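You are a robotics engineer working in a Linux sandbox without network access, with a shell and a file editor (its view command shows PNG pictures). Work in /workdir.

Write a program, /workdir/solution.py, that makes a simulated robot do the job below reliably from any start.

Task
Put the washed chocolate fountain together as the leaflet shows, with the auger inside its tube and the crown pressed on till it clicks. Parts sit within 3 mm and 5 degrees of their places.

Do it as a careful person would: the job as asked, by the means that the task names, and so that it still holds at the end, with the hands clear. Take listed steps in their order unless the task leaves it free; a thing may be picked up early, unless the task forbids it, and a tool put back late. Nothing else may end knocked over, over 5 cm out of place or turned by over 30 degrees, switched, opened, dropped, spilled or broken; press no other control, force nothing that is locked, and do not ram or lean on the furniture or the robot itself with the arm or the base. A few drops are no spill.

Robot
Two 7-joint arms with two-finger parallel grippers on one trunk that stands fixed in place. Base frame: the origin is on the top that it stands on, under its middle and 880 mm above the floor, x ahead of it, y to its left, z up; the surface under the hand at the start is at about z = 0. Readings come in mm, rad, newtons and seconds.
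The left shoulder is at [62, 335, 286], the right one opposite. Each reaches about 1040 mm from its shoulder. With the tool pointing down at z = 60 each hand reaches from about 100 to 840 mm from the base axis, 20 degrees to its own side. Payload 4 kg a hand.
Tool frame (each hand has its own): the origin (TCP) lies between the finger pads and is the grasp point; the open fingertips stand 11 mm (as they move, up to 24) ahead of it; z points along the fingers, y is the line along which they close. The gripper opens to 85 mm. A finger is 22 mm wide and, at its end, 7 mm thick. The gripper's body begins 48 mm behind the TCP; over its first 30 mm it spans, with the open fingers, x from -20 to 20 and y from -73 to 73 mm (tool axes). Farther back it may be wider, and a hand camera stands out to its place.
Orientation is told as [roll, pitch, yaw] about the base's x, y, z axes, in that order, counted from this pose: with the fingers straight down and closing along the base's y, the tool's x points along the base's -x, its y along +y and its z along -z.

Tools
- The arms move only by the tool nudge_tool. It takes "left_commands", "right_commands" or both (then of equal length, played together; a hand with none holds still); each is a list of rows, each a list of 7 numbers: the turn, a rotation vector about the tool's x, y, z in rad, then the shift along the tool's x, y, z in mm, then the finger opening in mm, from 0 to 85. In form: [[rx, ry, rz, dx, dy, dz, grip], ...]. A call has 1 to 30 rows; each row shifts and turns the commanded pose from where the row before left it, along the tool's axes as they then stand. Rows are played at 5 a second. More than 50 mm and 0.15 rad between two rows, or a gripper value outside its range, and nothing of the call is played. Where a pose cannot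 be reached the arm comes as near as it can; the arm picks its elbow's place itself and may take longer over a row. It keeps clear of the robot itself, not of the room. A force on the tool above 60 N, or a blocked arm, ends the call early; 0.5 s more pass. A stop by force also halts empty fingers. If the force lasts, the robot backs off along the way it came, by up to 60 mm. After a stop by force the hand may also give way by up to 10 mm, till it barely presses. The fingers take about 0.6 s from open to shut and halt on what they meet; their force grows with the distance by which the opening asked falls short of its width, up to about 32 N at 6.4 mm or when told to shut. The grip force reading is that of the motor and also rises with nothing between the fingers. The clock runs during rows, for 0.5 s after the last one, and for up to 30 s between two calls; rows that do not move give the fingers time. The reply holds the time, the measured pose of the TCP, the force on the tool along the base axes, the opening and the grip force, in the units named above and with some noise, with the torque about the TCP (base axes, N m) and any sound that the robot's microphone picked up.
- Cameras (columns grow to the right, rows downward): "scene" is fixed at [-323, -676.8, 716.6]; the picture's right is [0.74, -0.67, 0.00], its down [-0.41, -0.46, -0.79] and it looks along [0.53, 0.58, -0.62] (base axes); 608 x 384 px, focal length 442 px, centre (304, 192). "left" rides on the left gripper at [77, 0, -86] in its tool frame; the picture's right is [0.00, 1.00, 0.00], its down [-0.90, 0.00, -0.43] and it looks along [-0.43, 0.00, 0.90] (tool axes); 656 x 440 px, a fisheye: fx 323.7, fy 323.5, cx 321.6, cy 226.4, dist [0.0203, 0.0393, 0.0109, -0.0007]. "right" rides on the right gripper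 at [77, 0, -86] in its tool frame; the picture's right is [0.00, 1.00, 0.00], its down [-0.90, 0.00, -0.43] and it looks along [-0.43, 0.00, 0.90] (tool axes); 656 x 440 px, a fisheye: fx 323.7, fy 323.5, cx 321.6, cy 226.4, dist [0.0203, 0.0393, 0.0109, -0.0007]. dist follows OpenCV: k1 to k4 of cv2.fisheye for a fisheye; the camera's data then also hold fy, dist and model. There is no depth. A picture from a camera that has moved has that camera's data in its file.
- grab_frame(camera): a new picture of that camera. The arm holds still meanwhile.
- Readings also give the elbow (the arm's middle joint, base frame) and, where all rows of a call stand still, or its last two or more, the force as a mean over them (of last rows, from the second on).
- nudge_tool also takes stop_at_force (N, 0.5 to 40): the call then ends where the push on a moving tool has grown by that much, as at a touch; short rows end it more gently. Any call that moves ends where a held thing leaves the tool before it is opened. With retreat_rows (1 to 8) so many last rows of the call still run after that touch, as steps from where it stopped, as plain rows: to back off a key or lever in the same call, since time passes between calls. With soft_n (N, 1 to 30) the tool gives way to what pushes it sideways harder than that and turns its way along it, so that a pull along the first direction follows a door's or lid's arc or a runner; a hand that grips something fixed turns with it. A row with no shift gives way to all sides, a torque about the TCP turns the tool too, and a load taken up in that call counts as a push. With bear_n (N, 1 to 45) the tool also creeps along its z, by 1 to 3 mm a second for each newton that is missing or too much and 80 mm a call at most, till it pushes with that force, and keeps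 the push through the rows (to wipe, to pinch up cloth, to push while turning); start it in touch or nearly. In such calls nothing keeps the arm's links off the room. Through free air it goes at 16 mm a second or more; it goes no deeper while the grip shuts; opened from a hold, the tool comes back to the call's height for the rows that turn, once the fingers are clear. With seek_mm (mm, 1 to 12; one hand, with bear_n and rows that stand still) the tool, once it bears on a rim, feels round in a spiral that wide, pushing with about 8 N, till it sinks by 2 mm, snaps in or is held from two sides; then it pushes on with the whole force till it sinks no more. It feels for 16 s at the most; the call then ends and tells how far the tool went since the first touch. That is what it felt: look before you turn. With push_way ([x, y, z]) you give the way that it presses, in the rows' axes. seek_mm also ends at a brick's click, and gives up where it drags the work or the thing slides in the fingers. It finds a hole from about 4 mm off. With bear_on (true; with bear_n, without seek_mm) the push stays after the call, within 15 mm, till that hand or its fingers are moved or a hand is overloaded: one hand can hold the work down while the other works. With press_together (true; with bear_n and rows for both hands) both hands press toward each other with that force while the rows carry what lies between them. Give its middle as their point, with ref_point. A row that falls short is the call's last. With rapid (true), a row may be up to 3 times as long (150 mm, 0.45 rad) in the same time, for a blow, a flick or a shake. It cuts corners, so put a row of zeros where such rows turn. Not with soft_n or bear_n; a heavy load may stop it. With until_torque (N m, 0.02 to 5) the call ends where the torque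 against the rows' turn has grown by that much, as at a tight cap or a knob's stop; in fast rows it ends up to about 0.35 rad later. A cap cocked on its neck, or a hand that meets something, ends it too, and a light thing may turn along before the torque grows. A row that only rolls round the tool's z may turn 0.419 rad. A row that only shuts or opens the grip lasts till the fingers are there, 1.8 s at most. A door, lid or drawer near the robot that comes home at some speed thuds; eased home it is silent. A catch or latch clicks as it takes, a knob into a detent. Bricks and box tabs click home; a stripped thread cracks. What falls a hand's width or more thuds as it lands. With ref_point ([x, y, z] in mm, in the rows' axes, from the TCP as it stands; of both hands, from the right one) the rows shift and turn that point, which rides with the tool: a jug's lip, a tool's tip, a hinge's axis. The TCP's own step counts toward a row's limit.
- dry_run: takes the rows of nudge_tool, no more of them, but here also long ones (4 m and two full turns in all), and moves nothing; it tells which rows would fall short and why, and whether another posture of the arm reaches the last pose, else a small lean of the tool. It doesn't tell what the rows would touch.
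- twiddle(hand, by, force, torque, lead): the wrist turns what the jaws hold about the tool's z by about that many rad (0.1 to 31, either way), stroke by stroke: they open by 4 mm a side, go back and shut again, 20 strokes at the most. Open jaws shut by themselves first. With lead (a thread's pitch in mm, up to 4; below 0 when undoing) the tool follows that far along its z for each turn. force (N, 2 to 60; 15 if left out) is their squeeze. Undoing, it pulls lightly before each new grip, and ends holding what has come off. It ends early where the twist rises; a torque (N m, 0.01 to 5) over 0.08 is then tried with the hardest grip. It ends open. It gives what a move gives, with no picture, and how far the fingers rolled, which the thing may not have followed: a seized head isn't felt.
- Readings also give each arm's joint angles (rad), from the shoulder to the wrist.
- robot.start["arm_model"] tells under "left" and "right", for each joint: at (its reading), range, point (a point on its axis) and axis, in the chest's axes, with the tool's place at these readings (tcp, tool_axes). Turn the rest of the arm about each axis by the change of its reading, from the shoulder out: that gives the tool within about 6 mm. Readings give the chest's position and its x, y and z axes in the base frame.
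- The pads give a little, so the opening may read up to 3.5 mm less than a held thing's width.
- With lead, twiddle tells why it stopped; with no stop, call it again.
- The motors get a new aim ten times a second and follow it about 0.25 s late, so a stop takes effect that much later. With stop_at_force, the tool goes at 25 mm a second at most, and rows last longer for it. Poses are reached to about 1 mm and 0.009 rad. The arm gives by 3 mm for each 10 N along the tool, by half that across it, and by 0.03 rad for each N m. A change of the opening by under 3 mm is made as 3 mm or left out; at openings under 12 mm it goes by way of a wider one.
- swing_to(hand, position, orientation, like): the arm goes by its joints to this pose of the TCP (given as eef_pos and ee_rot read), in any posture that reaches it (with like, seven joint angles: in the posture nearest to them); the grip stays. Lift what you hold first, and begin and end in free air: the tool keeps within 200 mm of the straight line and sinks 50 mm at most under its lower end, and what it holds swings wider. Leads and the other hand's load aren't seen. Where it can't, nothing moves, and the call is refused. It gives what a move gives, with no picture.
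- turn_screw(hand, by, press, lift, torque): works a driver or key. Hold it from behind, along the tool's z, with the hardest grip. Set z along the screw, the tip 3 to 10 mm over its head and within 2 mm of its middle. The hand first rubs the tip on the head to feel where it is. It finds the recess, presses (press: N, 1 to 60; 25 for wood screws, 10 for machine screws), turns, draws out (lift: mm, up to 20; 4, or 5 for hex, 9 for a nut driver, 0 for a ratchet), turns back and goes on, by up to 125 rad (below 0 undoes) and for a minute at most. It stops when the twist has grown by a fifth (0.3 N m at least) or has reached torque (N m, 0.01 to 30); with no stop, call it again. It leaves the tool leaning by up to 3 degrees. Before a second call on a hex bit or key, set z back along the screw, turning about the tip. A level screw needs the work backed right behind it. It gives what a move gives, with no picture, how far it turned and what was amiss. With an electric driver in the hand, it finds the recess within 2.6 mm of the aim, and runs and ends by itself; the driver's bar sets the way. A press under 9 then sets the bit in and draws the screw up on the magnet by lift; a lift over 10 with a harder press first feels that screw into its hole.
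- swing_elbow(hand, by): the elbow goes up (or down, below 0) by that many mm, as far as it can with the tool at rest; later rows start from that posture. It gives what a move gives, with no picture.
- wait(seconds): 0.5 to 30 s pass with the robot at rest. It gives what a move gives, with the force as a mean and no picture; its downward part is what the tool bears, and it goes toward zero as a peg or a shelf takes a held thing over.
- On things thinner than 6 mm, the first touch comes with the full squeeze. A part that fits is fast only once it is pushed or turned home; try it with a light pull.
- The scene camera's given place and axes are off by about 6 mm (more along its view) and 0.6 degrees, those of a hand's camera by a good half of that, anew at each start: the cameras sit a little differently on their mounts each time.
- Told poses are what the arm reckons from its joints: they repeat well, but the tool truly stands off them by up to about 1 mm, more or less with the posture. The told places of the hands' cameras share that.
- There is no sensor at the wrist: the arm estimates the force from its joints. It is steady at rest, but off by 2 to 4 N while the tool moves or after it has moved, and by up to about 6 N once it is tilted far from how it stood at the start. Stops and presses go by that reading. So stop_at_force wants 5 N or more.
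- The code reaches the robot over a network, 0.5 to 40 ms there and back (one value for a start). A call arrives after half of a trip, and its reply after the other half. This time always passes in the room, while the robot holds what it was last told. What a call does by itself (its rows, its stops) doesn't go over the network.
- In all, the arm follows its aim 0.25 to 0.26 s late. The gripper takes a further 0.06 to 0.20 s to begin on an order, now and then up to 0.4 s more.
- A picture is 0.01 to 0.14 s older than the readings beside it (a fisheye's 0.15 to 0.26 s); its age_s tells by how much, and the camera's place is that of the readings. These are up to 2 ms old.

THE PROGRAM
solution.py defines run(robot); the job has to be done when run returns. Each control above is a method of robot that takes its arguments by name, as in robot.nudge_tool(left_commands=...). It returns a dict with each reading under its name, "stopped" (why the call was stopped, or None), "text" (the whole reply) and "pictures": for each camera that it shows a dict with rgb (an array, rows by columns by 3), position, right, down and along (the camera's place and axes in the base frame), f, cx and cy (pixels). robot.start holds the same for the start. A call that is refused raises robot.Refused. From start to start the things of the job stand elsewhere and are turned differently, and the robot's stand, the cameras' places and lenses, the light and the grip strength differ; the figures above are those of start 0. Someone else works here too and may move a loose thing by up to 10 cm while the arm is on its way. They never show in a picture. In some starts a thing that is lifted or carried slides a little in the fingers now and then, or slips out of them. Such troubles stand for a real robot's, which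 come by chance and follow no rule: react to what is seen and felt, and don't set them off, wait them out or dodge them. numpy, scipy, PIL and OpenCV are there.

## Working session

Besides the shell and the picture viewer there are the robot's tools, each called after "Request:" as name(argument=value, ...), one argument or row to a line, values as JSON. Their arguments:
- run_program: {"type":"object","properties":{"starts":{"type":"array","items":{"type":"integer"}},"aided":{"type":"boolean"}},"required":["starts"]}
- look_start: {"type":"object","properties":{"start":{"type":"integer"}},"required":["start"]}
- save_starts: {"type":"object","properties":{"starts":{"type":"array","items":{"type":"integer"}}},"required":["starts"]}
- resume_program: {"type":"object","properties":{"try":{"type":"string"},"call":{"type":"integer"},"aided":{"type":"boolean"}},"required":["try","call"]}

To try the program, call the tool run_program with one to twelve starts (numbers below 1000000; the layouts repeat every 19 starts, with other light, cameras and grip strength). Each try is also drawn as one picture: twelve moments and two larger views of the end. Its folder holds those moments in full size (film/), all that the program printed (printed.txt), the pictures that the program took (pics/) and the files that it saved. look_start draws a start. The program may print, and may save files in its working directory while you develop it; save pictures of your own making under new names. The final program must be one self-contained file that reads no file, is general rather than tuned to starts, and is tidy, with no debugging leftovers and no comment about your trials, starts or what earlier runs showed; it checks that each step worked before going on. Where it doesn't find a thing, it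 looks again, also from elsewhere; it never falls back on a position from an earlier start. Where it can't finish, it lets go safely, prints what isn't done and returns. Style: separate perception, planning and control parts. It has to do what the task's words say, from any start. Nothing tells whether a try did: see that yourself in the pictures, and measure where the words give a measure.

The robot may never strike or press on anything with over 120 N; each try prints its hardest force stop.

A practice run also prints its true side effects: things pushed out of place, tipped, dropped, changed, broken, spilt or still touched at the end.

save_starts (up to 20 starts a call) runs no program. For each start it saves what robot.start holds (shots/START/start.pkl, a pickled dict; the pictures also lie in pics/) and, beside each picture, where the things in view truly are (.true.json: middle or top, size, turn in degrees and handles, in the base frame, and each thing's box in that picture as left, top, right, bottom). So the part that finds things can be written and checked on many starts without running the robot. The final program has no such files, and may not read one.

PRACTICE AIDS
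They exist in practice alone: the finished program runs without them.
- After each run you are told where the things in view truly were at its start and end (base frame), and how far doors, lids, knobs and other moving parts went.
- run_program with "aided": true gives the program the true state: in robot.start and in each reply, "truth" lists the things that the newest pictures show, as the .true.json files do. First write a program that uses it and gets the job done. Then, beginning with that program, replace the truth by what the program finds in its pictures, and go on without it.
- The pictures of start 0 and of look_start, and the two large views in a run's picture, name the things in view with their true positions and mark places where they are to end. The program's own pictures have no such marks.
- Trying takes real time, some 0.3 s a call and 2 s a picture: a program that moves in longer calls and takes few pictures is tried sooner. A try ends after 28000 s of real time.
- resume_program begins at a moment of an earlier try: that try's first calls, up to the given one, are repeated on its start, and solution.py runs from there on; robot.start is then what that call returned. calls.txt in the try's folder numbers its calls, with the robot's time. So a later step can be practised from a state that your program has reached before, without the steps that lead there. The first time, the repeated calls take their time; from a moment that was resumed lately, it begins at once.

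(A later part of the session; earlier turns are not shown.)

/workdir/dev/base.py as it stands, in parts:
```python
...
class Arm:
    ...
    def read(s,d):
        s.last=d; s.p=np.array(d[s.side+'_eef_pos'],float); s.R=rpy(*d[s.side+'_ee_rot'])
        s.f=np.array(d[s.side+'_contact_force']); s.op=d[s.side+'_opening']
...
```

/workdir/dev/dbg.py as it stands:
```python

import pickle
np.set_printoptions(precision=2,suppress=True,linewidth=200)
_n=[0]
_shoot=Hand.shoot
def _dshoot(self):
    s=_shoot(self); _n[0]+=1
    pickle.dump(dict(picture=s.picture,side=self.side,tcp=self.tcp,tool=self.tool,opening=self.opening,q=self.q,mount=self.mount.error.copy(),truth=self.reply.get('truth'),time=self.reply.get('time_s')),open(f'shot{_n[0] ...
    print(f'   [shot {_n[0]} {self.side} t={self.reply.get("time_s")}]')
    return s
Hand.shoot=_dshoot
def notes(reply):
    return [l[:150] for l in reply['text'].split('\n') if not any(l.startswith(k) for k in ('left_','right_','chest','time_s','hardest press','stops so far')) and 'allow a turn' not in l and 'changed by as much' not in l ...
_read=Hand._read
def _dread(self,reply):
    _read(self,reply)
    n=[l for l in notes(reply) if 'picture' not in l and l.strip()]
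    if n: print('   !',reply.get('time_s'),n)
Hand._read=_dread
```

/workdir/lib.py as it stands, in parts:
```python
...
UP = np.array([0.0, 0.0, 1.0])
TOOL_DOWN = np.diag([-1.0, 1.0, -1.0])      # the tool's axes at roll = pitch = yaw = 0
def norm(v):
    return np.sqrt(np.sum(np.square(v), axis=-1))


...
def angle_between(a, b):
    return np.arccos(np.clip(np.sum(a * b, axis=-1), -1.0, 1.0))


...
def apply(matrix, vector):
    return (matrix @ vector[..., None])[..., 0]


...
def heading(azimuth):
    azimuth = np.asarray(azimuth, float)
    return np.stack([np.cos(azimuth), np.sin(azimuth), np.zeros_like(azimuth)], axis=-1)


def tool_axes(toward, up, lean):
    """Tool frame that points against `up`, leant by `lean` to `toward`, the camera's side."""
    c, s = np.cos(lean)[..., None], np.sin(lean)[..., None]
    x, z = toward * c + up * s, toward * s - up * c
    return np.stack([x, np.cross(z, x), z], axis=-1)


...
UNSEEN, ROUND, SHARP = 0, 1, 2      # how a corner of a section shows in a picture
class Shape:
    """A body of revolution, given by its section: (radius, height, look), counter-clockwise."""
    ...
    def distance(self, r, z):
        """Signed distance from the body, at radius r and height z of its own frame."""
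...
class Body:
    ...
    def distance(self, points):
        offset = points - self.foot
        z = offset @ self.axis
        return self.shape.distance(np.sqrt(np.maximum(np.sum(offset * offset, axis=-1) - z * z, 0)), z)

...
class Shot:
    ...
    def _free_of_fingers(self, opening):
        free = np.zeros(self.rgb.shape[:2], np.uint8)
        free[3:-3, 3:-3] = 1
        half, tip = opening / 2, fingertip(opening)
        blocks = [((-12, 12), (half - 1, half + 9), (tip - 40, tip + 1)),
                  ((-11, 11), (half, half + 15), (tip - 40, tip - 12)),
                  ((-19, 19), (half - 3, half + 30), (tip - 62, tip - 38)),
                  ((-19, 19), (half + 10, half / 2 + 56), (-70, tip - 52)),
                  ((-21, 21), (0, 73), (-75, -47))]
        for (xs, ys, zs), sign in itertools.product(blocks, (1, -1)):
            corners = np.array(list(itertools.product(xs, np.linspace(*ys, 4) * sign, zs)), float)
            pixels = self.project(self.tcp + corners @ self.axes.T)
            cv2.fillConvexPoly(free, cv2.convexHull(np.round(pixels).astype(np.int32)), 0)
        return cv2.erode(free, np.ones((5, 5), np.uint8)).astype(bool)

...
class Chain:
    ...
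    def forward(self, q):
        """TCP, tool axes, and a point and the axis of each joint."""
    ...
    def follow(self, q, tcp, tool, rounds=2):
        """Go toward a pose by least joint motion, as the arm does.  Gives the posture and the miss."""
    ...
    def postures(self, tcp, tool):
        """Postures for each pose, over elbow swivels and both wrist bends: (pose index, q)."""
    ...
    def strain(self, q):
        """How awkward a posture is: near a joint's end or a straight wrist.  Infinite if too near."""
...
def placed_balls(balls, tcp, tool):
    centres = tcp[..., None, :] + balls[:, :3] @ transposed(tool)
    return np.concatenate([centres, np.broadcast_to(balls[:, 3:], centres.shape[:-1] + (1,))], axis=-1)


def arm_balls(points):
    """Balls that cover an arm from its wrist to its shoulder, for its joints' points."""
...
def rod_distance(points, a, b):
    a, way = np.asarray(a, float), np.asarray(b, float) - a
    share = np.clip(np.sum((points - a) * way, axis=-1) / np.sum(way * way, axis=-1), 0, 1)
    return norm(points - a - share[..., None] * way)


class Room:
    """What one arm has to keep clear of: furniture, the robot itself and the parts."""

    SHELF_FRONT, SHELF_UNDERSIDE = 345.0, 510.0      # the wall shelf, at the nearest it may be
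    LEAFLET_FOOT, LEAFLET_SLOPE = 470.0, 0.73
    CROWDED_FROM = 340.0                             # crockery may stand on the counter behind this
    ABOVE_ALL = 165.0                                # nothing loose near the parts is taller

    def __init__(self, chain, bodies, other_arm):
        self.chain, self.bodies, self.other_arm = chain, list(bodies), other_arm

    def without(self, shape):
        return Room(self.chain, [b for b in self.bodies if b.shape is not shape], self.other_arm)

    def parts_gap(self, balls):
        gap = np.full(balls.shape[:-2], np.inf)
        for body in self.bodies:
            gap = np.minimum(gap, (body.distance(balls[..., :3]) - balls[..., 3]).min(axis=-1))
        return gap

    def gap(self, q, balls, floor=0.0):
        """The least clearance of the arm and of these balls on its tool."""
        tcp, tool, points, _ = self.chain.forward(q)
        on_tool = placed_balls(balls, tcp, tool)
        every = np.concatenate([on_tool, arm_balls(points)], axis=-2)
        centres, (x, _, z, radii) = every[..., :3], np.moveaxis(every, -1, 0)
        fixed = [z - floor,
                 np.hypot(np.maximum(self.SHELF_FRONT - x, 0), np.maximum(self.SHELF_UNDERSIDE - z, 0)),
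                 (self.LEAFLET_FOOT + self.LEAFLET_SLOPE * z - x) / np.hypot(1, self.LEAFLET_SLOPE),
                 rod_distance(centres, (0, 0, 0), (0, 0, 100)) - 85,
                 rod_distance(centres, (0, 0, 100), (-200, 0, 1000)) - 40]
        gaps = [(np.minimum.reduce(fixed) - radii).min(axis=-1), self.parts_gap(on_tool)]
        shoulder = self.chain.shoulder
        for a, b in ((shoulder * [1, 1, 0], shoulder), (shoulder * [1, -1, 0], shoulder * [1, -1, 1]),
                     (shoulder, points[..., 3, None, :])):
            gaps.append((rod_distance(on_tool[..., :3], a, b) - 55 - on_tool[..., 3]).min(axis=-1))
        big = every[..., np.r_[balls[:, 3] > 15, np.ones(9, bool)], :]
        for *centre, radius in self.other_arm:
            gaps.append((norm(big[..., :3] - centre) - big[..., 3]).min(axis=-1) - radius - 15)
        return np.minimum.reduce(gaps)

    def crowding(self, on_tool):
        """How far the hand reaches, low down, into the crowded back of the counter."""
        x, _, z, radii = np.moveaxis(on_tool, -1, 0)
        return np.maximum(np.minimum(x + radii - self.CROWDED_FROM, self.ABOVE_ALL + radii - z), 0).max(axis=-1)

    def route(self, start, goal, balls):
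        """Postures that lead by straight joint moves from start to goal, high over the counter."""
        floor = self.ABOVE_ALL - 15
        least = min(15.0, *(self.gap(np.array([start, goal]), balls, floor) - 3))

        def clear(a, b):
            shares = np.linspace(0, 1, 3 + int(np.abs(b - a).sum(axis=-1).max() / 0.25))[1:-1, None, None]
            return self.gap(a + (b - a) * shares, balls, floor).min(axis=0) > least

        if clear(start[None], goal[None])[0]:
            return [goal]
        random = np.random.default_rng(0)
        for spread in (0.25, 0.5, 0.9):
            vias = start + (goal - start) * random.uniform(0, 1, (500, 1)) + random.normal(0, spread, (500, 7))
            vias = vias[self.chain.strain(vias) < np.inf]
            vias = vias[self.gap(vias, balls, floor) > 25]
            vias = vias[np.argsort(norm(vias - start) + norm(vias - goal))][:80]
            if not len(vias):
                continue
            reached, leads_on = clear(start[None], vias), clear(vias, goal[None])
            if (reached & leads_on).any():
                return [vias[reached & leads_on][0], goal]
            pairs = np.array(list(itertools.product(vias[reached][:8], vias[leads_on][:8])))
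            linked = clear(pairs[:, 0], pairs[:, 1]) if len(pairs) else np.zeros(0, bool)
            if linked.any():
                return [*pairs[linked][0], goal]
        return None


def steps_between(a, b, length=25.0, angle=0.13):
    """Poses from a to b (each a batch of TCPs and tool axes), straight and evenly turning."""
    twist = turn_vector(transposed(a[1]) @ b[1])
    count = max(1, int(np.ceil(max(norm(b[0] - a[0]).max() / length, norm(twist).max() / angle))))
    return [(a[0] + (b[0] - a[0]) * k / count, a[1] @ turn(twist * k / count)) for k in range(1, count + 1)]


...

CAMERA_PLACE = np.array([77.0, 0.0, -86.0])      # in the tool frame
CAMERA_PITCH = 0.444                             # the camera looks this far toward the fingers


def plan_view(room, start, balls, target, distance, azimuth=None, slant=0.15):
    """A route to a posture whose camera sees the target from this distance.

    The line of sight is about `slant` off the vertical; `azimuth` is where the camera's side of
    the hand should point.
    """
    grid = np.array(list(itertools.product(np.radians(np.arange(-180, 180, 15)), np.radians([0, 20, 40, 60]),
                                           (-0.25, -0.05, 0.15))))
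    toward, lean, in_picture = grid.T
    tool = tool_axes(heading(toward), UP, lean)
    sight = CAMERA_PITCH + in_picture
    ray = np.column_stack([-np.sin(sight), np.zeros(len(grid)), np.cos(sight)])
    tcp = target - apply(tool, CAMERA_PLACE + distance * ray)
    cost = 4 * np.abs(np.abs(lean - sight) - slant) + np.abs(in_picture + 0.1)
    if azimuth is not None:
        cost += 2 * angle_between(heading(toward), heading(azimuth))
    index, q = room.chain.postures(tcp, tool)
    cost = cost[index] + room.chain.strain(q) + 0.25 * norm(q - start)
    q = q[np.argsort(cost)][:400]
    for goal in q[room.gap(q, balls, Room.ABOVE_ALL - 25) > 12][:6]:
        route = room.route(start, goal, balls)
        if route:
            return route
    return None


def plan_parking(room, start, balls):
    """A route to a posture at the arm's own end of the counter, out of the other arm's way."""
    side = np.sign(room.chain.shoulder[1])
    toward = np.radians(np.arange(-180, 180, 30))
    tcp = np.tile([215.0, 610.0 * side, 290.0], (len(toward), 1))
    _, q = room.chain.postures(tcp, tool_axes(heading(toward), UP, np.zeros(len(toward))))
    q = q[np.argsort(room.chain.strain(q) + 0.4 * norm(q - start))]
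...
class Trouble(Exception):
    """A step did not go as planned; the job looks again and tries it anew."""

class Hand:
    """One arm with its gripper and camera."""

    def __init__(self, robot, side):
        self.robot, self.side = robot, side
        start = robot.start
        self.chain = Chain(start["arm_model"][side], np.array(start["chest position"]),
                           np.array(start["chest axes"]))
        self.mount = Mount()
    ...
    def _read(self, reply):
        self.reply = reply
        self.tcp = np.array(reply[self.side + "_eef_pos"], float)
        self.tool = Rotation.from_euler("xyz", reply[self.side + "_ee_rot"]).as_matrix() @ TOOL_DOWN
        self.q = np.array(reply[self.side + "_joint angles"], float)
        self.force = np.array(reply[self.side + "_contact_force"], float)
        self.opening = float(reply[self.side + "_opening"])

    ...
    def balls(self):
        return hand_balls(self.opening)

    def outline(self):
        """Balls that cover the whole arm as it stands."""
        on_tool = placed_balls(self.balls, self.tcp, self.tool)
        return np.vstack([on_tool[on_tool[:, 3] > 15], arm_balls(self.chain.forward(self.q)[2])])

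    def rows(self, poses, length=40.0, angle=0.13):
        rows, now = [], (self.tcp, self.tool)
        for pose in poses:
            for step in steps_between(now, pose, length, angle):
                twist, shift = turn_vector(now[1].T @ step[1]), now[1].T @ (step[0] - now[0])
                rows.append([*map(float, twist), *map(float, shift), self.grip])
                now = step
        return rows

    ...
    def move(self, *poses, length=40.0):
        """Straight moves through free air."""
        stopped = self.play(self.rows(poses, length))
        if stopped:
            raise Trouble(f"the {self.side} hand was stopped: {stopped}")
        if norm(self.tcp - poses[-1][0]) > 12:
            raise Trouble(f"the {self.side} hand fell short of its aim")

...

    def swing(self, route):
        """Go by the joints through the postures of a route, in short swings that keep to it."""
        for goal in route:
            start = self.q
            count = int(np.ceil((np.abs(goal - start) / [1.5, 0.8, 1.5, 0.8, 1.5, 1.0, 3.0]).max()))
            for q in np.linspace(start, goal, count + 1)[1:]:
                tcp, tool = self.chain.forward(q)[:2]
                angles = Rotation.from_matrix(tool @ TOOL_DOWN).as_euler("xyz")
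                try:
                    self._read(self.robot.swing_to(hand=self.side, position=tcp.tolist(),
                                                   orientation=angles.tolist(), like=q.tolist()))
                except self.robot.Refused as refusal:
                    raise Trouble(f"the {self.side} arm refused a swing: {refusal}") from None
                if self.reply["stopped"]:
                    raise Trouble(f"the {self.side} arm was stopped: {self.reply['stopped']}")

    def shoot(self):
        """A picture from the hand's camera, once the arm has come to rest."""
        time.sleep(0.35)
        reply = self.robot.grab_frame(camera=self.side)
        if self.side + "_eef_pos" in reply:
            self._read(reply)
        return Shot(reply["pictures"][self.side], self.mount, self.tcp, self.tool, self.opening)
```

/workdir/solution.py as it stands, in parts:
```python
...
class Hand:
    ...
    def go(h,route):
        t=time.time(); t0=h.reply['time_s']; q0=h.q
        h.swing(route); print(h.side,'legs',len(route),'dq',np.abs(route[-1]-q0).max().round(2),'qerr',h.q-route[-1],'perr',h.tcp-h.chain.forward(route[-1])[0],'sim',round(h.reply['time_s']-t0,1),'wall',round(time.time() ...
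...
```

```bash
cd /workdir && cat > src/11_kit.py <<'EOF'


def tier(name, seat, dome):
    """A tier: a dome, given from its rim inward, under the hub that it is gripped by."""
    hub = [(21.2, 18.5, SHARP), (21, 29.8, SHARP), (17.3, 29.5, SHARP)]
    return Shape(name, [(17.3, 0, UNSEEN), *dome, *hub], seat=seat, guide=TUBE, entry=201, width=42,
                 depths=(9.5,), lean=0.4)


# seat: height of the part's foot in the fountain.  guide: the part whose axis it is lined up with.
# entry: height at which it meets the fountain.  width, depths: across what, and how far down from
# its top, the fingers take it.  lean: the best angle between the hand and its axis.
BASE = Shape("motor base", [(0, 0, UNSEEN), (70, 0, UNSEEN), (70, 1.5, ROUND), (64.2, 49, ROUND), (62.4, 52, ROUND),
                            (58.8, 55, ROUND), (8.8, 55, SHARP), (8.8, 59.3, SHARP), (3.9, 60, UNSEEN),
                            (3.9, 79, SHARP), (0, 80, UNSEEN)], seat=0)
BOWL = Shape("bowl", [(9, 0, UNSEEN), (52, 0, UNSEEN), (78.5, 18, UNSEEN), (83.8, 31, UNSEEN), (82, 32.3, SHARP),
                      (76.3, 20.2, SHARP), (51.2, 4, SHARP), (21.1, 4, SHARP), (21.1, 23.4, SHARP),
                      (17.3, 23.4, SHARP), (17.3, 4, UNSEEN), (9, 4, SHARP)],
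             seat=55, guide=BASE, entry=80, width=42, depths=(25,), lean=0.3)
AUGER = Shape("auger", [(0, 0, UNSEEN), (11.7, 0, SHARP), (11.7, 20, UNSEEN), (11.9, 22, UNSEEN), (11.9, 114, UNSEEN),
                        (7.1, 117, UNSEEN), (7.1, 135, SHARP), (0, 135, UNSEEN)],
              seat=60, guide=BOWL, entry=80, width=14, depths=(15,), lean=0.2)
TUBE = Shape("tube", [(13.2, 0, SHARP), (16.3, 0, SHARP), (16.3, 142, SHARP), (13.2, 142, SHARP)],
             seat=59, guide=BOWL, entry=195, width=32, depths=(36, 70), lean=0.4)
COLLAR = Shape("spacer collar", [(17.2, 0.5, SHARP), (21.2, 0, SHARP), (21, 19.6, SHARP), (17.5, 19.6, SHARP)],
               seat=79, guide=TUBE, entry=201, width=42, depths=(16,), lean=0.6)
LARGE = tier("large tier", 99, [(60, 0, UNSEEN), (60, 1, SHARP), (55.6, 8.8, SHARP), (40, 17, ROUND)])
MIDDLE = tier("middle tier", 129, [(48, 0, UNSEEN), (47.9, 1, SHARP), (45, 8.5, SHARP), (35.7, 16, ROUND)])
SMALL = tier("small tier", 159, [(35.6, 0, UNSEEN), (35.5, 1, SHARP), (34.3, 8, ROUND), (29.4, 16, SHARP)])
CROWN = Shape("crown", [(17, 0, UNSEEN), (21.1, 0, SHARP), (20.5, 12, UNSEEN), (25, 20, UNSEEN), (25, 22.4, SHARP),
                        (23, 22.7, SHARP), (13, 13.2, SHARP), (13, 12, UNSEEN), (17, 12, UNSEEN)],
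              seat=189, guide=TUBE, entry=201, width=50, depths=(16,), lean=0.2)
ORDER = (BOWL, AUGER, TUBE, COLLAR, LARGE, MIDDLE, SMALL, CROWN)
EOF
python3 - <<'EOF'
import re
p='/workdir/src/20_camera.py'; s=open(p).read()
s=s.replace("((-21, 21), (0, 73), (-75, -47))]","((-20, 20), (0, 73), (-75, -51))]")
open(p,'w').write(s)

p='/workdir/src/40_kin.py'; s=open(p).read()
i=s.index('class Room:'); j=s.index('def steps_between')
s=s[:i]+'''class Room:
    """What one arm has to keep clear of: furniture, the robot itself and the parts."""

    SHELF_FRONT, SHELF_UNDERSIDE = 345.0, 510.0      # the wall shelf, at the nearest it may be
    LEAFLET_FOOT, LEAFLET_SLOPE = 470.0, 0.73
    CROWDED_FROM = 340.0                             # crockery may stand on the counter behind this
    ABOVE_FLAT, ABOVE_ALL = 32.0, 155.0              # over boards and tools; over anything loose

    def __init__(self, chain, bodies, other_arm, floor):
        self.chain, self.bodies, self.other_arm, self.floor = chain, list(bodies), other_arm, floor

    def without(self, *shapes):
        return Room(self.chain, [b for b in self.bodies if b.shape not in shapes], self.other_arm, self.floor)

    def gap(self, q, balls, floor=None):
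        """The least clearance of the arm and of these balls on its tool."""
        tcp, tool, points, _ = self.chain.forward(q)
        on_tool = placed_balls(balls, tcp, tool)
        every = np.concatenate([on_tool, arm_balls(points)], axis=-2)
        centres, (x, _, z, radii) = every[..., :3], np.moveaxis(every, -1, 0)
        fixed = [z - (self.floor if floor is None else floor),
                 np.hypot(np.maximum(self.SHELF_FRONT - x, 0), np.maximum(self.SHELF_UNDERSIDE - z, 0)),
                 (self.LEAFLET_FOOT + self.LEAFLET_SLOPE * z - x) / np.hypot(1, self.LEAFLET_SLOPE),
                 rod_distance(centres, (0, 0, 0), (0, 0, 100)) - 85,
                 rod_distance(centres, (0, 0, 100), (-200, 0, 1000)) - 40,
                 *(body.distance(centres) for body in self.bodies)]
        gaps = [(np.minimum.reduce(fixed) - radii).min(axis=-1)]
        shoulder = self.chain.shoulder
        for a, b in ((shoulder * [1, 1, 0], shoulder), (shoulder * [1, -1, 0], shoulder * [1, -1, 1]),
                     (shoulder, points[..., 3, None, :])):
            gaps.append((rod_distance(on_tool[..., :3], a, b) - 55 - on_tool[..., 3]).min(axis=-1))
        big = every[..., np.r_[balls[:, 3] > 15, np.ones(9, bool)], :]
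        for *centre, radius in self.other_arm:
            gaps.append((norm(big[..., :3] - centre) - big[..., 3]).min(axis=-1) - radius - 15)
        return np.minimum.reduce(gaps)

    def crowding(self, q, balls):
        """How far the hand reaches, low down, into the crowded back of the counter."""
        x, _, z, radii = np.moveaxis(placed_balls(balls, *self.chain.forward(q)[:2]), -1, 0)
        return np.maximum(np.minimum(x + radii - self.CROWDED_FROM, self.ABOVE_ALL + radii - z), 0).max(axis=-1)

    def passable(self, start, goal, balls):
        """A test for the postures on a way: well clear of all, or as clear as the way's ends are."""
        ends = np.array([start, goal])
        least, most = min(15.0, *(self.gap(ends, balls) - 3)), self.crowding(ends, balls).max() + 8
        return lambda q: (self.gap(q, balls) > least) & (self.crowding(q, balls) < most)

    def route(self, start, goal, balls):
        """Postures that lead by straight joint moves from start to goal, or None."""
        passable = self.passable(start, goal, balls)

        def clear(a, b):
            shares = np.linspace(0, 1, 3 + int(np.abs(b - a).sum(axis=-1).max() / 0.2))[1:-1, None, None]
            return passable(a + (b - a) * shares).all(axis=0)

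        if clear(start[None], goal[None])[0]:
            return [goal]
        random = np.random.default_rng(0)
        for spread in (0.15, 0.35, 0.7):
            vias = start + (goal - start) * random.uniform(0, 1, (500, 1)) + random.normal(0, spread, (500, 7))
            vias = vias[self.chain.strain(vias) < np.inf]
            vias = vias[(self.gap(vias, balls) > 25) & passable(vias)]
            vias = vias[np.argsort(norm(vias - start) + norm(vias - goal))][:50]
            if not len(vias):
                continue
            reached, leads_on = clear(start[None], vias), clear(vias, goal[None])
            if (reached & leads_on).any():
                return [vias[reached & leads_on][0], goal]
            pairs = np.array(list(itertools.product(vias[reached][:7], vias[leads_on][:7])))
            linked = clear(pairs[:, 0], pairs[:, 1]) if len(pairs) else np.zeros(0, bool)
            if linked.any():
                return [*pairs[linked][0], goal]
        return None

    def glide(self, start, goal, balls):
        """The tool poses of a joint move, if the arm can follow them safely by itself; else None."""
        count = 1 + int(max(norm(goal - start), np.abs(goal - start).sum() / 2) / 0.11)
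        poses = list(zip(*self.chain.forward(np.linspace(start, goal, count + 1)[1:])[:2]))
        path = [start]
        for pose in poses:
            path.append(self.chain.follow(path[-1], *pose, rounds=3)[0])
        path = np.array(path)
        steady = np.abs(path[-1] - goal).max() < 0.45 and np.abs(np.diff(path, axis=0)).max() < 0.2
        safe = (self.chain.strain(path[1:]) < 2.5).all() and self.passable(start, goal, balls)(path).all()
        return poses if steady and safe else None


'''+s[j:]
open(p,'w').write(s)

p='/workdir/src/45_plan.py'; s=open(p).read()
s='''

CAMERA_PLACE = np.array([77.0, 0.0, -86.0])      # in the tool frame
CAMERA_PITCH = 0.444                             # the camera looks this far toward the fingers


def plan_view(room, start, balls, target, distance, azimuth=None, slant=0.1):
    """Postures, best first, whose camera sees the target from this distance.

    The line of sight is about `slant` off the vertical; `azimuth` is where the camera's side of
    the hand should point.
    """
    grid = np.array(list(itertools.product(np.radians(np.arange(-180, 180, 15)), np.radians([0, 20, 40, 60]),
                                           (-0.25, -0.05, 0.15))))
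    toward, lean, in_picture = grid.T
    tool = tool_axes(heading(toward), UP, lean)
    sight = CAMERA_PITCH + in_picture
    ray = np.column_stack([-np.sin(sight), np.zeros(len(grid)), np.cos(sight)])
    tcp = target - apply(tool, CAMERA_PLACE + distance * ray)
    cost = 3 * np.abs(np.abs(lean - sight) - slant) + np.abs(in_picture + 0.1)
    if azimuth is not None:
        cost += 2 * angle_between(heading(toward), heading(azimuth))
    index, q = room.chain.postures(tcp, tool)
    q = q[np.argsort(cost[index] + room.chain.strain(q) + 0.4 * norm(q - start))][:400]
    return q[(room.gap(q, balls) > 15) & (room.crowding(q, balls) < 1)]


def plan_parking(room, start, balls):
    """Postures, best first, at the arm's own end of the counter, out of the other arm's way."""
    side = np.sign(room.chain.shoulder[1])
    toward = np.radians(np.arange(-180, 180, 30))
    tcp = np.tile([215.0, 610.0 * side, 290.0], (len(toward), 1))
    _, q = room.chain.postures(tcp, tool_axes(heading(toward), UP, np.zeros(len(toward))))
    q = q[np.argsort(2 * room.chain.strain(q) + 0.4 * norm(q - start))]
    return q[room.gap(q, balls) > 15]
'''
open(p,'w').write(s)

p='/workdir/src/60_hand.py'; s=open(p).read()
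i=s.index('    def swing(self'); j=s.index('    def shoot(')
s=s[:i]+'''    def swing(self, goal):
        """Go by the joints to a posture, in short swings that keep to the straight joint move."""
        start = self.q
        count = int(np.ceil((np.abs(goal - start) / [1.5, 0.8, 1.5, 0.8, 1.5, 1.0, 3.0]).max()))
        for q in np.linspace(start, goal, count + 1)[1:]:
            tcp, tool = self.chain.forward(q)[:2]
            angles = Rotation.from_matrix(tool @ TOOL_DOWN).as_euler("xyz")
            try:
                self._read(self.robot.swing_to(hand=self.side, position=tcp.tolist(),
                                               orientation=angles.tolist(), like=q.tolist()))
            except self.robot.Refused as refusal:
                raise NoWay(f"the {self.side} arm refused a swing: {refusal}") from None
            if self.reply["stopped"]:
                raise Trouble(f"the {self.side} arm was stopped: {self.reply['stopped']}")

    def travel(self, room, goals):
        """Go through free air to the first of these postures that a way leads to."""
        for goal in goals[:8]:
            try:
                for via in room.route(self.q, goal, self.balls) or ():
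                    poses = room.glide(self.q, via, self.balls)
                    if poses:
                        self.move(*poses, length=48.0)
                    if np.abs(self.q - via).max() > 0.6 or not poses:
                        self.swing(via)
                    if np.array_equal(via, goal):
                        return
            except NoWay:
                continue
        raise NoWay(f"the {self.side} arm found no way to its aim")

'''+s[j:]
s=s.replace('''class Hand:''','''class NoWay(Trouble):
    """An arm cannot get to where it was to go."""


class Hand:''')
s=s.replace('''raise Trouble(f"the {self.side} hand fell short of its aim")''','''raise NoWay(f"the {self.side} hand fell short of its aim")''')
s=s.replace("def rows(self, poses, length=40.0, angle=0.13):","def rows(self, poses, length=40.0, angle=0.145):")
open(p,'w').write(s)
EOF
./build.sh
cat >> dev/dbg.py <<'EOF'
_swing=Hand.swing
def _dswing(self,goal):
    t=self.reply['time_s']; q=self.q
    try: _swing(self,goal)
    except Trouble as e: print('   swing trouble',e,'from',q,'to',goal); raise
    print(f'   swing {self.side} {np.abs(goal-q).max():.2f} rad {self.reply["time_s"]-t:.1f}s')
Hand.swing=_dswing
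_travel=Hand.travel
def _dtravel(self,room,goals):
    t=self.reply['time_s']; w=time.time(); q=self.q
    _travel(self,room,goals)
    print(f'   travel {self.side} {np.abs(self.q-q).max():.2f} rad {self.reply["time_s"]-t:.1f}s wall {time.time()-w:.1f} tcp',self.tcp.round(),'q',self.q,'qerr',np.abs(self.q-goals[0]).max().round(2))
Hand.travel=_dtravel
EOF
cat > dev/e7.py <<'EOF'
def run(robot):
    w0=time.time()
    T={t['name']:t for t in robot.start['truth']}
    H={s:Hand(robot,s) for s in ('left','right')}
    def room(h): return Room(h.chain,[],H['left' if h.side=='right' else 'right'].outline(),Room.ABOVE_ALL)
    for h in H.values():
        if h.tcp[0]>270: h.move((np.r_[270,h.tcp[1:]],h.tool))
    h=H['right']; h.travel(room(h),plan_parking(room(h),h.q,h.balls))
    base=np.array(T['fountain motor base']['centre'],float)
    for side,sg in (('left',1),('right',-1)):
        h=H[side]
        for c,d,az in (((290,sg*420,0),400,sg*0.4),((290,sg*170,0),400,sg*-0.3),(base,290,sg*-1.7),(base,290,sg*0.4)):
            try: h.travel(room(h),plan_view(room(h),h.q,h.balls,np.array(c,float),d,az))
            except Trouble as e: print(e); continue
            h.shoot()
        if side=='left': h.travel(room(h),plan_parking(room(h),h.q,h.balls))
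    print('wall',w0,time.time())
EOF
cat lib.py dev/dbg.py dev/e7.py > solution.py; python3 -c "import solution"
```

```text
(no output)
```

Request:
run_program(
  starts=[5,7,11,12],
  aided=true,
)

```text
start 5: the program ran to its end; ended at 54 s after 23 calls; force stops 0; side effects: none; picture: runs/009_start5/film.png
truly, at the start (base frame, mm): fountain motor base middle [278.0, -69.0, 40.0], turned -112.0 degrees; fountain bowl middle [207.0, -269.0, 16.0], turned -90.0 degrees; fountain auger middle [207.0, -481.0, 76.0], turned -95.0 degrees; fountain tube middle [354.0, -387.0, 71.0], turned 139.0 degrees; spacer collar middle [179.0, 394.0, 15.0], turned -117.0 degrees; large fountain tier middle [335.0, 320.0, 23.0], turned -93.0 degrees; middle fountain tier middle [325.0, 187.0, 23.0], turned 90.0 degrees; small fountain tier middle [224.0, 251.0, 23.0], turned -93.0 degrees; fountain crown middle [211.0, 174.0, 20.0], turned 5.0 degrees; beaker middle [400.0, -610.0, 55.0], turned -90.0 degrees; fountain peg board middle [252.0, -485.0, 14.0], turned -95.0 degrees; chocolate fountain leaflet middle [530.0, 250.0, 133.0], turned -90.0 degrees; highball glass middle [430.0, -740.0, 73.0], turned -90.0 degrees; probe thermometer middle [277.0, -723.0, 9.0], turned -86.0 degrees; hardness meter middle [197.0, -723.0, 9.0], turned -93.0 degrees; probe thermometer power button middle [282.0, -804.0, 22.0], slid to -0.0 (shut 0.0, open 4.0)
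truly, at the end (base frame, mm): fountain motor base middle [278.0, -69.0, 40.0], turned -112.0 degrees; fountain bowl middle [207.0, -269.0, 16.0], turned -90.0 degrees; fountain auger middle [207.0, -481.0, 76.0], turned -95.0 degrees; fountain tube middle [354.0, -387.0, 71.0], turned 139.0 degrees; spacer collar middle [179.0, 394.0, 15.0], turned -117.0 degrees; large fountain tier middle [335.0, 320.0, 23.0], turned -93.0 degrees; middle fountain tier middle [325.0, 187.0, 23.0], turned 90.0 degrees; small fountain tier middle [224.0, 251.0, 23.0], turned -93.0 degrees; fountain crown middle [211.0, 174.0, 20.0], turned 5.0 degrees; coffee cup middle [468.0, -97.0, 33.0], turned -148.0 degrees; cutlery pot middle [575.0, -90.0, 65.0], turned -90.0 degrees; fountain tier board middle [289.0, 248.0, 4.0], turned -93.0 degrees; soup bowl middle [525.0, -245.0, 28.0], turned 64.0 degrees; chocolate fountain leaflet middle [530.0, 250.0, 133.0], turned -90.0 degrees
truly, parts that move: probe thermometer power button slides from 0 (shut) to 4 (open) mm: -0 at the start, -0 to -0 on the way, -0 at the end; hardness meter power button slides from 0 (shut) to 4 (open) mm: -0 at the start, -0 to -0 on the way, -0 at the end
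   travel right 0.23 rad 1.7s wall 1.6 tcp [ 215. -611.  290.] q [-0.72  0.05  0.37  1.87 -0.02  1.23 -2.04] qerr 0.37
   travel left 1.53 rad 6.8s wall 4.0 tcp [269. 407. 293.] q [ 0.73 -0.56  0.42  2.29  0.53  1.19 -1.02] qerr 0.24
   [shot 1 left t=8.7]
   travel left 0.39 rad 2.6s wall 1.7 tcp [265. 176. 292.] q [ 1.12 -0.34  0.15  2.23  0.33  0.99 -0.86] qerr 0.22
   [shot 2 left t=11.3]
   travel left 1.59 rad 6.1s wall 5.4 tcp [278. -35. 213.] q [ 0.79  0.19  0.17  2.29  1.85 -0.6  -1.11] qerr 0.16
   [shot 3 left t=17.4]
   travel left 1.74 rad 6.1s wall 5.2 tcp [249. -78. 223.] q [ 1.22  0.43 -0.21  1.66  0.48  1.14 -1.9 ] qerr 0.21
   [shot 4 left t=23.5]
   travel left 1.77 rad 6.7s wall 6.4 tcp [215. 611. 291.] q [ 0.77 -0.32  1.56  1.88  0.33  1.29 -1.41] qerr 0.31
   swing right 1.22 rad 30.3s
   travel right 1.25 rad 30.3s wall 4.3 tcp [ 268. -408.  292.] q [ 0.4  -0.5   0.29  2.29  0.4   1.08 -0.79] qerr 0.06
   [shot 5 right t=34.6]
   travel right 0.39 rad 2.5s wall 2.1 tcp [ 264. -176.  293.] q [ 0.79 -0.33 -0.06  2.22  0.21  0.96 -0.68] qerr 0.11
   [shot 6 right t=37.1]
   swing right 2.25 rad 7.6s
   travel right 2.23 rad 7.6s wall 7.4 tcp [ 278. -156.  220.] q [ 0.39 -0.05  0.08  2.29 -0.44  0.84  1.55] qerr 0.08
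   [shot 7 right t=44.7]
   swing right 2.40 rad 8.7s
   travel right 2.39 rad 8.7s wall 9.8 tcp [249. -62. 223.] q [-0.81 -0.59 -1.53  2.05 -0.36  0.94 -0.84] qerr 0.01
   [shot 8 right t=53.4]
wall 1798215469.5944457 1798215543.8337927

start 7: the program ran to its end; ended at 48 s after 22 calls; force stops 0; side effects: none; picture: runs/009_start7/film.png
truly, at the start (base frame, mm): fountain motor base middle [291.0, 51.0, 40.0], turned 22.0 degrees; fountain bowl middle [227.0, -175.0, 16.0], turned -173.0 degrees; fountain auger middle [274.0, -371.0, 76.0], turned -92.0 degrees; fountain tube middle [307.0, -512.0, 17.0], turned 0.0 degrees; spacer collar middle [196.0, 486.0, 18.0], turned -97.0 degrees; large fountain tier middle [353.0, 411.0, 23.0], turned -5.0 degrees; middle fountain tier middle [329.0, 269.0, 23.0], turned -97.0 degrees; small fountain tier middle [220.0, 368.0, 23.0], turned -97.0 degrees; fountain crown middle [185.0, 268.0, 20.0], turned -26.0 degrees; beaker middle [400.0, -510.0, 55.0], turned -90.0 degrees; highball glass middle [430.0, -640.0, 73.0], turned -90.0 degrees; probe thermometer middle [273.0, -623.0, 9.0], turned -81.0 degrees; probe thermometer power button middle [285.0, -703.0, 22.0], slid to -0.0 (shut 0.0, open 4.0); hardness meter middle [197.0, -623.0, 9.0], turned -93.0 degrees; hardness meter power button middle [193.0, -704.0, 22.0], slid to -0.0 (shut 0.0, open 4.0); spray bottle trigger middle [583.0, -544.0, 225.0], turned to -0.0 degrees (shut 0.0, open 20.0)
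truly, at the end (base frame, mm): fountain motor base middle [291.0, 51.0, 40.0], turned 22.0 degrees; fountain bowl middle [227.0, -175.0, 16.0], turned -173.0 degrees; fountain auger middle [274.0, -371.0, 76.0], turned -92.0 degrees; fountain tube middle [307.0, -512.0, 17.0], turned 0.0 degrees; spacer collar middle [196.0, 486.0, 18.0], turned -97.0 degrees; large fountain tier middle [353.0, 411.0, 23.0], turned -5.0 degrees; middle fountain tier middle [329.0, 269.0, 23.0], turned -97.0 degrees; small fountain tier middle [220.0, 368.0, 23.0], turned -97.0 degrees; fountain crown middle [185.0, 268.0, 20.0], turned -26.0 degrees; coffee cup middle [468.0, 3.0, 33.0], turned -148.0 degrees; cutlery pot middle [575.0, 10.0, 65.0], turned -90.0 degrees; fountain tier board middle [285.0, 360.0, 4.0], turned -97.0 degrees; soup bowl middle [525.0, -145.0, 28.0], turned 64.0 degrees; chocolate fountain leaflet middle [532.0, 370.0, 133.0], turned -90.0 degrees
truly, parts that move: probe thermometer power button slides from 0 (shut) to 4 (open) mm: -0 at the start, -0 to -0 on the way, -0 at the end; hardness meter power button slides from 0 (shut) to 4 (open) mm: -0 at the start, -0 to -0 on the way, -0 at the end; spray bottle trigger turns from 0 (shut) to 20 (open) degrees: -0 at the start, -0 to -0 on the way, -0 at the end
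   travel right 0.24 rad 1.5s wall 1.8 tcp [ 214. -610.  291.] q [-0.87  0.05  0.22  1.87 -0.01  1.23 -2.05] qerr 0.21
   swing left 1.19 rad 3.8s
   travel left 1.66 rad 8.8s wall 7.0 tcp [268. 408. 293.] q [-0.18 -0.45  0.02  2.28  0.15  0.99 -0.39] qerr 0.01
   [shot 1 left t=8.8]
   travel left 0.46 rad 2.2s wall 1.7 tcp [266. 176. 293.] q [ 0.18 -0.37 -0.44  2.21 -0.04  0.94 -0.33] qerr 0.09
   [shot 2 left t=11.0]
   travel left 1.26 rad 3.9s wall 2.9 tcp [283.  80. 223.] q [ 0.49 -0.01 -0.15  2.24 -0.36  0.65  0.92] qerr 0.16
   [shot 3 left t=14.9]
   swing left 1.76 rad 6.2s
   travel left 1.75 rad 6.2s wall 4.6 tcp [262.  43. 222.] q [-0.9  -0.62 -1.59  1.99 -0.39  0.97 -0.82] qerr 0.01
   [shot 4 left t=21.1]
   travel left 1.26 rad 6.2s wall 5.1 tcp [217. 609. 292.] q [-1.37  0.07 -0.33  1.84  0.03  1.23 -1.07] qerr 0.33
   travel right 1.70 rad 33.4s wall 9.1 tcp [ 269. -407.  292.] q [-0.23 -0.45 -0.01  2.28  0.12  0.98 -0.36] qerr 0.07
   [shot 5 right t=35.6]
   travel right 0.45 rad 2.2s wall 2.5 tcp [ 265. -177.  292.] q [ 0.13 -0.38 -0.46  2.21 -0.07  0.94 -0.3 ] qerr 0.04
   [shot 6 right t=37.8]
   travel right 0.62 rad 3.7s wall 3.1 tcp [283.  22. 223.] q [ 0.22  0.24 -0.81  2.04  0.1   0.6   0.26] qerr 0.35
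   [shot 7 right t=41.5]
   travel right 2.12 rad 5.7s wall 5.8 tcp [263.  59. 223.] q [ 1.18  0.4  -0.2   1.72  0.48  1.11 -1.87] qerr 0.21
   [shot 8 right t=47.2]
wall 1798215466.2812092 1798215533.4452991

start 11: the program ran to its end; ended at 58 s after 24 calls; force stops 0; side effects: none; picture: runs/009_start11/film.png
truly, at the start (base frame, mm): fountain motor base middle [289.0, 15.0, 40.0], turned -95.0 degrees; fountain bowl middle [278.0, -168.0, 16.0], turned 86.0 degrees; fountain auger middle [302.0, -410.0, 76.0], turned -76.0 degrees; fountain tube middle [363.0, -534.0, 16.0], turned 12.0 degrees; spacer collar middle [225.0, 380.0, 17.0], turned -4.0 degrees; large fountain tier middle [382.0, 374.0, 23.0], turned -88.0 degrees; middle fountain tier middle [372.0, 186.0, 23.0], turned 179.0 degrees; small fountain tier middle [278.0, 295.0, 23.0], turned -88.0 degrees; fountain crown middle [243.0, 186.0, 20.0], turned -34.0 degrees; coffee cup middle [518.0, -47.0, 33.0], turned -148.0 degrees; cutlery pot middle [625.0, -40.0, 65.0], turned -90.0 degrees; soup bowl middle [575.0, -195.0, 28.0], turned 64.0 degrees; fountain tier board middle [343.0, 297.0, 4.0], turned -88.0 degrees; chocolate fountain leaflet middle [574.0, 285.0, 133.0], turned -90.0 degrees; fountain peg board middle [345.0, -399.0, 14.0], turned -76.0 degrees
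truly, at the end (base frame, mm): fountain motor base middle [289.0, 15.0, 40.0], turned -95.0 degrees; fountain bowl middle [278.0, -168.0, 16.0], turned 86.0 degrees; fountain auger middle [302.0, -410.0, 76.0], turned -76.0 degrees; fountain tube middle [363.0, -534.0, 16.0], turned 12.0 degrees; spacer collar middle [225.0, 380.0, 17.0], turned -4.0 degrees; large fountain tier middle [382.0, 374.0, 23.0], turned -88.0 degrees; middle fountain tier middle [372.0, 186.0, 23.0], turned 179.0 degrees; small fountain tier middle [278.0, 295.0, 23.0], turned -88.0 degrees; fountain crown middle [243.0, 186.0, 20.0], turned -34.0 degrees; coffee cup middle [518.0, -47.0, 33.0], turned -148.0 degrees; fountain tier board middle [343.0, 297.0, 4.0], turned -88.0 degrees; cutlery pot middle [625.0, -40.0, 65.0], turned -90.0 degrees; chocolate fountain leaflet middle [574.0, 285.0, 133.0], turned -90.0 degrees; soup bowl middle [575.0, -195.0, 28.0], turned 64.0 degrees
truly, parts that move: hardness meter power button slides from 0 (shut) to 4 (open) mm: -0 at the start, -0 to -0 on the way, -0 at the end; probe thermometer power button slides from 0 (shut) to 4 (open) mm: -0 at the start, -0 to -0 on the way, -0 at the end; spray bottle trigger turns from 0 (shut) to 20 (open) degrees: -0 at the start, -0 to -0 on the way, -0 at the end
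   travel right 0.88 rad 6.2s wall 6.5 tcp [ 216. -610.  291.] q [ 0.81 -0.48  1.42  1.89  0.48  1.36  2.05] qerr 0.1
   swing left 1.96 rad 14.6s
   travel left 2.00 rad 14.6s wall 6.4 tcp [266. 414. 293.] q [-1.01 -0.48 -0.24  2.28 -0.32  1.04  0.63] qerr 0.06
   [shot 1 left t=15.8]
   travel left 0.46 rad 2.8s wall 1.7 tcp [265. 176. 292.] q [-0.73 -0.69 -0.71  2.21 -0.59  1.19  0.49] qerr 0.3
   [shot 2 left t=18.6]
   travel left 1.37 rad 4.7s wall 3.2 tcp [289.  50. 213.] q [-0.59  0.3  -1.11  2.35 -0.86  0.46  1.86] qerr 0.14
   [shot 3 left t=23.3]
   swing left 2.77 rad 9.9s
   travel left 2.76 rad 9.9s wall 9.5 tcp [260.   8. 223.] q [-0.95 -0.63 -1.69  1.91 -0.38  0.99 -0.9 ] qerr 0.01
   [shot 4 left t=33.2]
   travel left 1.37 rad 5.6s wall 4.7 tcp [215. 610. 290.] q [-1.37  0.07 -0.32  1.85  0.02  1.23 -1.05] qerr 0.33
   travel right 2.01 rad 35.9s wall 5.6 tcp [ 266. -414.  292.] q [-0.17 -0.47  0.16  2.29  0.06  0.97  0.04] qerr 0.33
   [shot 5 right t=44.5]
   travel right 0.66 rad 3.3s wall 2.9 tcp [ 264. -177.  294.] q [ 0.06 -0.4  -0.5   2.21 -0.11  0.94 -0.24] qerr 0.04
   [shot 6 right t=47.8]
   travel right 0.68 rad 3.8s wall 3.3 tcp [282. -14. 223.] q [ 0.07  0.17 -0.85  2.11 -0.03  0.6   0.44] qerr 0.46
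   [shot 7 right t=51.6]
   travel right 2.34 rad 6.2s wall 5.6 tcp [260.  23. 222.] q [ 1.08  0.34 -0.31  1.83  0.52  1.08 -1.9 ] qerr 0.31
   [shot 8 right t=57.8]
wall 1798215472.1186898 1798215547.3744533

start 12: the program ran to its end; ended at 47 s after 23 calls; force stops 0; side effects: none; picture: runs/009_start12/film.png
truly, at the start (base frame, mm): fountain motor base middle [285.0, 17.0, 40.0], turned 97.0 degrees; fountain bowl middle [267.0, -180.0, 16.0], turned 77.0 degrees; fountain auger middle [273.0, -385.0, 76.0], turned -83.0 degrees; fountain tube middle [250.0, -229.0, 39.0], turned 18.0 degrees; spacer collar middle [258.0, 418.0, 18.0], turned -94.0 degrees; large fountain tier middle [388.0, 394.0, 23.0], turned -7.0 degrees; middle fountain tier middle [373.0, 214.0, 23.0], turned -94.0 degrees; small fountain tier middle [260.0, 307.0, 23.0], turned -94.0 degrees; fountain crown middle [261.0, 181.0, 20.0], turned 10.0 degrees; beaker middle [450.0, -560.0, 55.0], turned -90.0 degrees; fountain peg board middle [318.0, -380.0, 14.0], turned -83.0 degrees; small shallow steel pan middle [560.0, -400.0, 33.0], turned -90.0 degrees; spray bottle middle [620.0, -560.0, 135.0], turned 110.0 degrees; highball glass middle [480.0, -690.0, 73.0], turned -90.0 degrees; chocolate fountain leaflet middle [580.0, 287.0, 133.0], turned -89.0 degrees; probe thermometer middle [327.0, -673.0, 9.0], turned -86.0 degrees
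truly, at the end (base frame, mm): fountain motor base middle [285.0, 17.0, 40.0], turned 97.0 degrees; fountain bowl middle [267.0, -180.0, 16.0], turned 77.0 degrees; fountain auger middle [273.0, -385.0, 76.0], turned -83.0 degrees; fountain tube middle [250.0, -229.0, 39.0], turned 18.0 degrees; spacer collar middle [258.0, 418.0, 18.0], turned -94.0 degrees; large fountain tier middle [388.0, 394.0, 23.0], turned -7.0 degrees; middle fountain tier middle [373.0, 214.0, 23.0], turned -94.0 degrees; small fountain tier middle [260.0, 307.0, 23.0], turned -94.0 degrees; fountain crown middle [261.0, 181.0, 20.0], turned 10.0 degrees; coffee cup middle [518.0, -47.0, 33.0], turned -148.0 degrees; fountain tier board middle [325.0, 302.0, 4.0], turned -94.0 degrees; cutlery pot middle [625.0, -40.0, 65.0], turned -90.0 degrees; chocolate fountain leaflet middle [580.0, 287.0, 133.0], turned -89.0 degrees; soup bowl middle [575.0, -195.0, 28.0], turned 64.0 degrees
truly, parts that move: hardness meter power button slides from 0 (shut) to 4 (open) mm: -0 at the start, -0 to -0 on the way, -0 at the end; probe thermometer power button slides from 0 (shut) to 4 (open) mm: -0 at the start, -0 to -0 on the way, -0 at the end
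   travel right 0.41 rad 2.6s wall 2.8 tcp [ 215. -610.  289.] q [-1.44  0.07 -0.4   1.85  0.03  1.22 -2.11] qerr 0.4
   travel left 2.42 rad 9.8s wall 5.2 tcp [266. 413. 292.] q [ 0.14 -0.51  0.3   2.29  0.22  1.   -0.2 ] qerr 0.01
   [shot 1 left t=10.9]
   travel left 0.63 rad 2.7s wall 1.8 tcp [266. 176. 293.] q [ 0.35 -0.35 -0.33  2.21  0.03  0.94 -0.43] qerr 0.26
   [shot 2 left t=13.6]
   travel left 1.19 rad 3.8s wall 2.9 tcp [277.  46. 222.] q [ 0.62  0.04 -0.14  2.19 -0.29  0.63  0.75] qerr 0.15
   [shot 3 left t=17.4]
   travel left 2.00 rad 4.9s wall 4.1 tcp [264.  12. 238.] q [ 1.03  0.24  0.04  1.82 -0.01  1.08 -1.25] qerr 0.04
   [shot 4 left t=22.3]
   swing left 1.09 rad 3.5s
   travel left 1.55 rad 8.5s wall 9.7 tcp [215. 610. 290.] q [ 0.76 -0.27  1.59  1.89  0.28  1.26 -1.34] qerr 0.02
   swing right 1.71 rad 31.7s
   travel right 1.73 rad 31.7s wall 6.2 tcp [ 268. -408.  293.] q [-0.18 -0.46  0.02  2.29  0.14  0.98 -0.38] qerr 0.02
   [shot 5 right t=36.5]
   travel right 0.46 rad 2.3s wall 1.7 tcp [ 266. -176.  292.] q [ 0.17 -0.37 -0.44  2.21 -0.04  0.94 -0.33] qerr 0.08
   [shot 6 right t=38.8]
   swing right 0.88 rad 3.4s
   travel right 0.85 rad 3.4s wall 2.5 tcp [277. -12. 222.] q [-0.21  0.32 -1.29  2.1   0.36  0.63  0.04] qerr 0.04
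   [shot 7 right t=42.2]
   swing right 1.01 rad 4.7s
   travel right 1.01 rad 4.7s wall 4.8 tcp [256.  25. 222.] q [-1.   -0.66 -1.78  1.81 -0.38  1.04 -0.97] qerr 0.01
   [shot 8 right t=46.9]
wall 1798215467.2735255 1798215535.4811726
```

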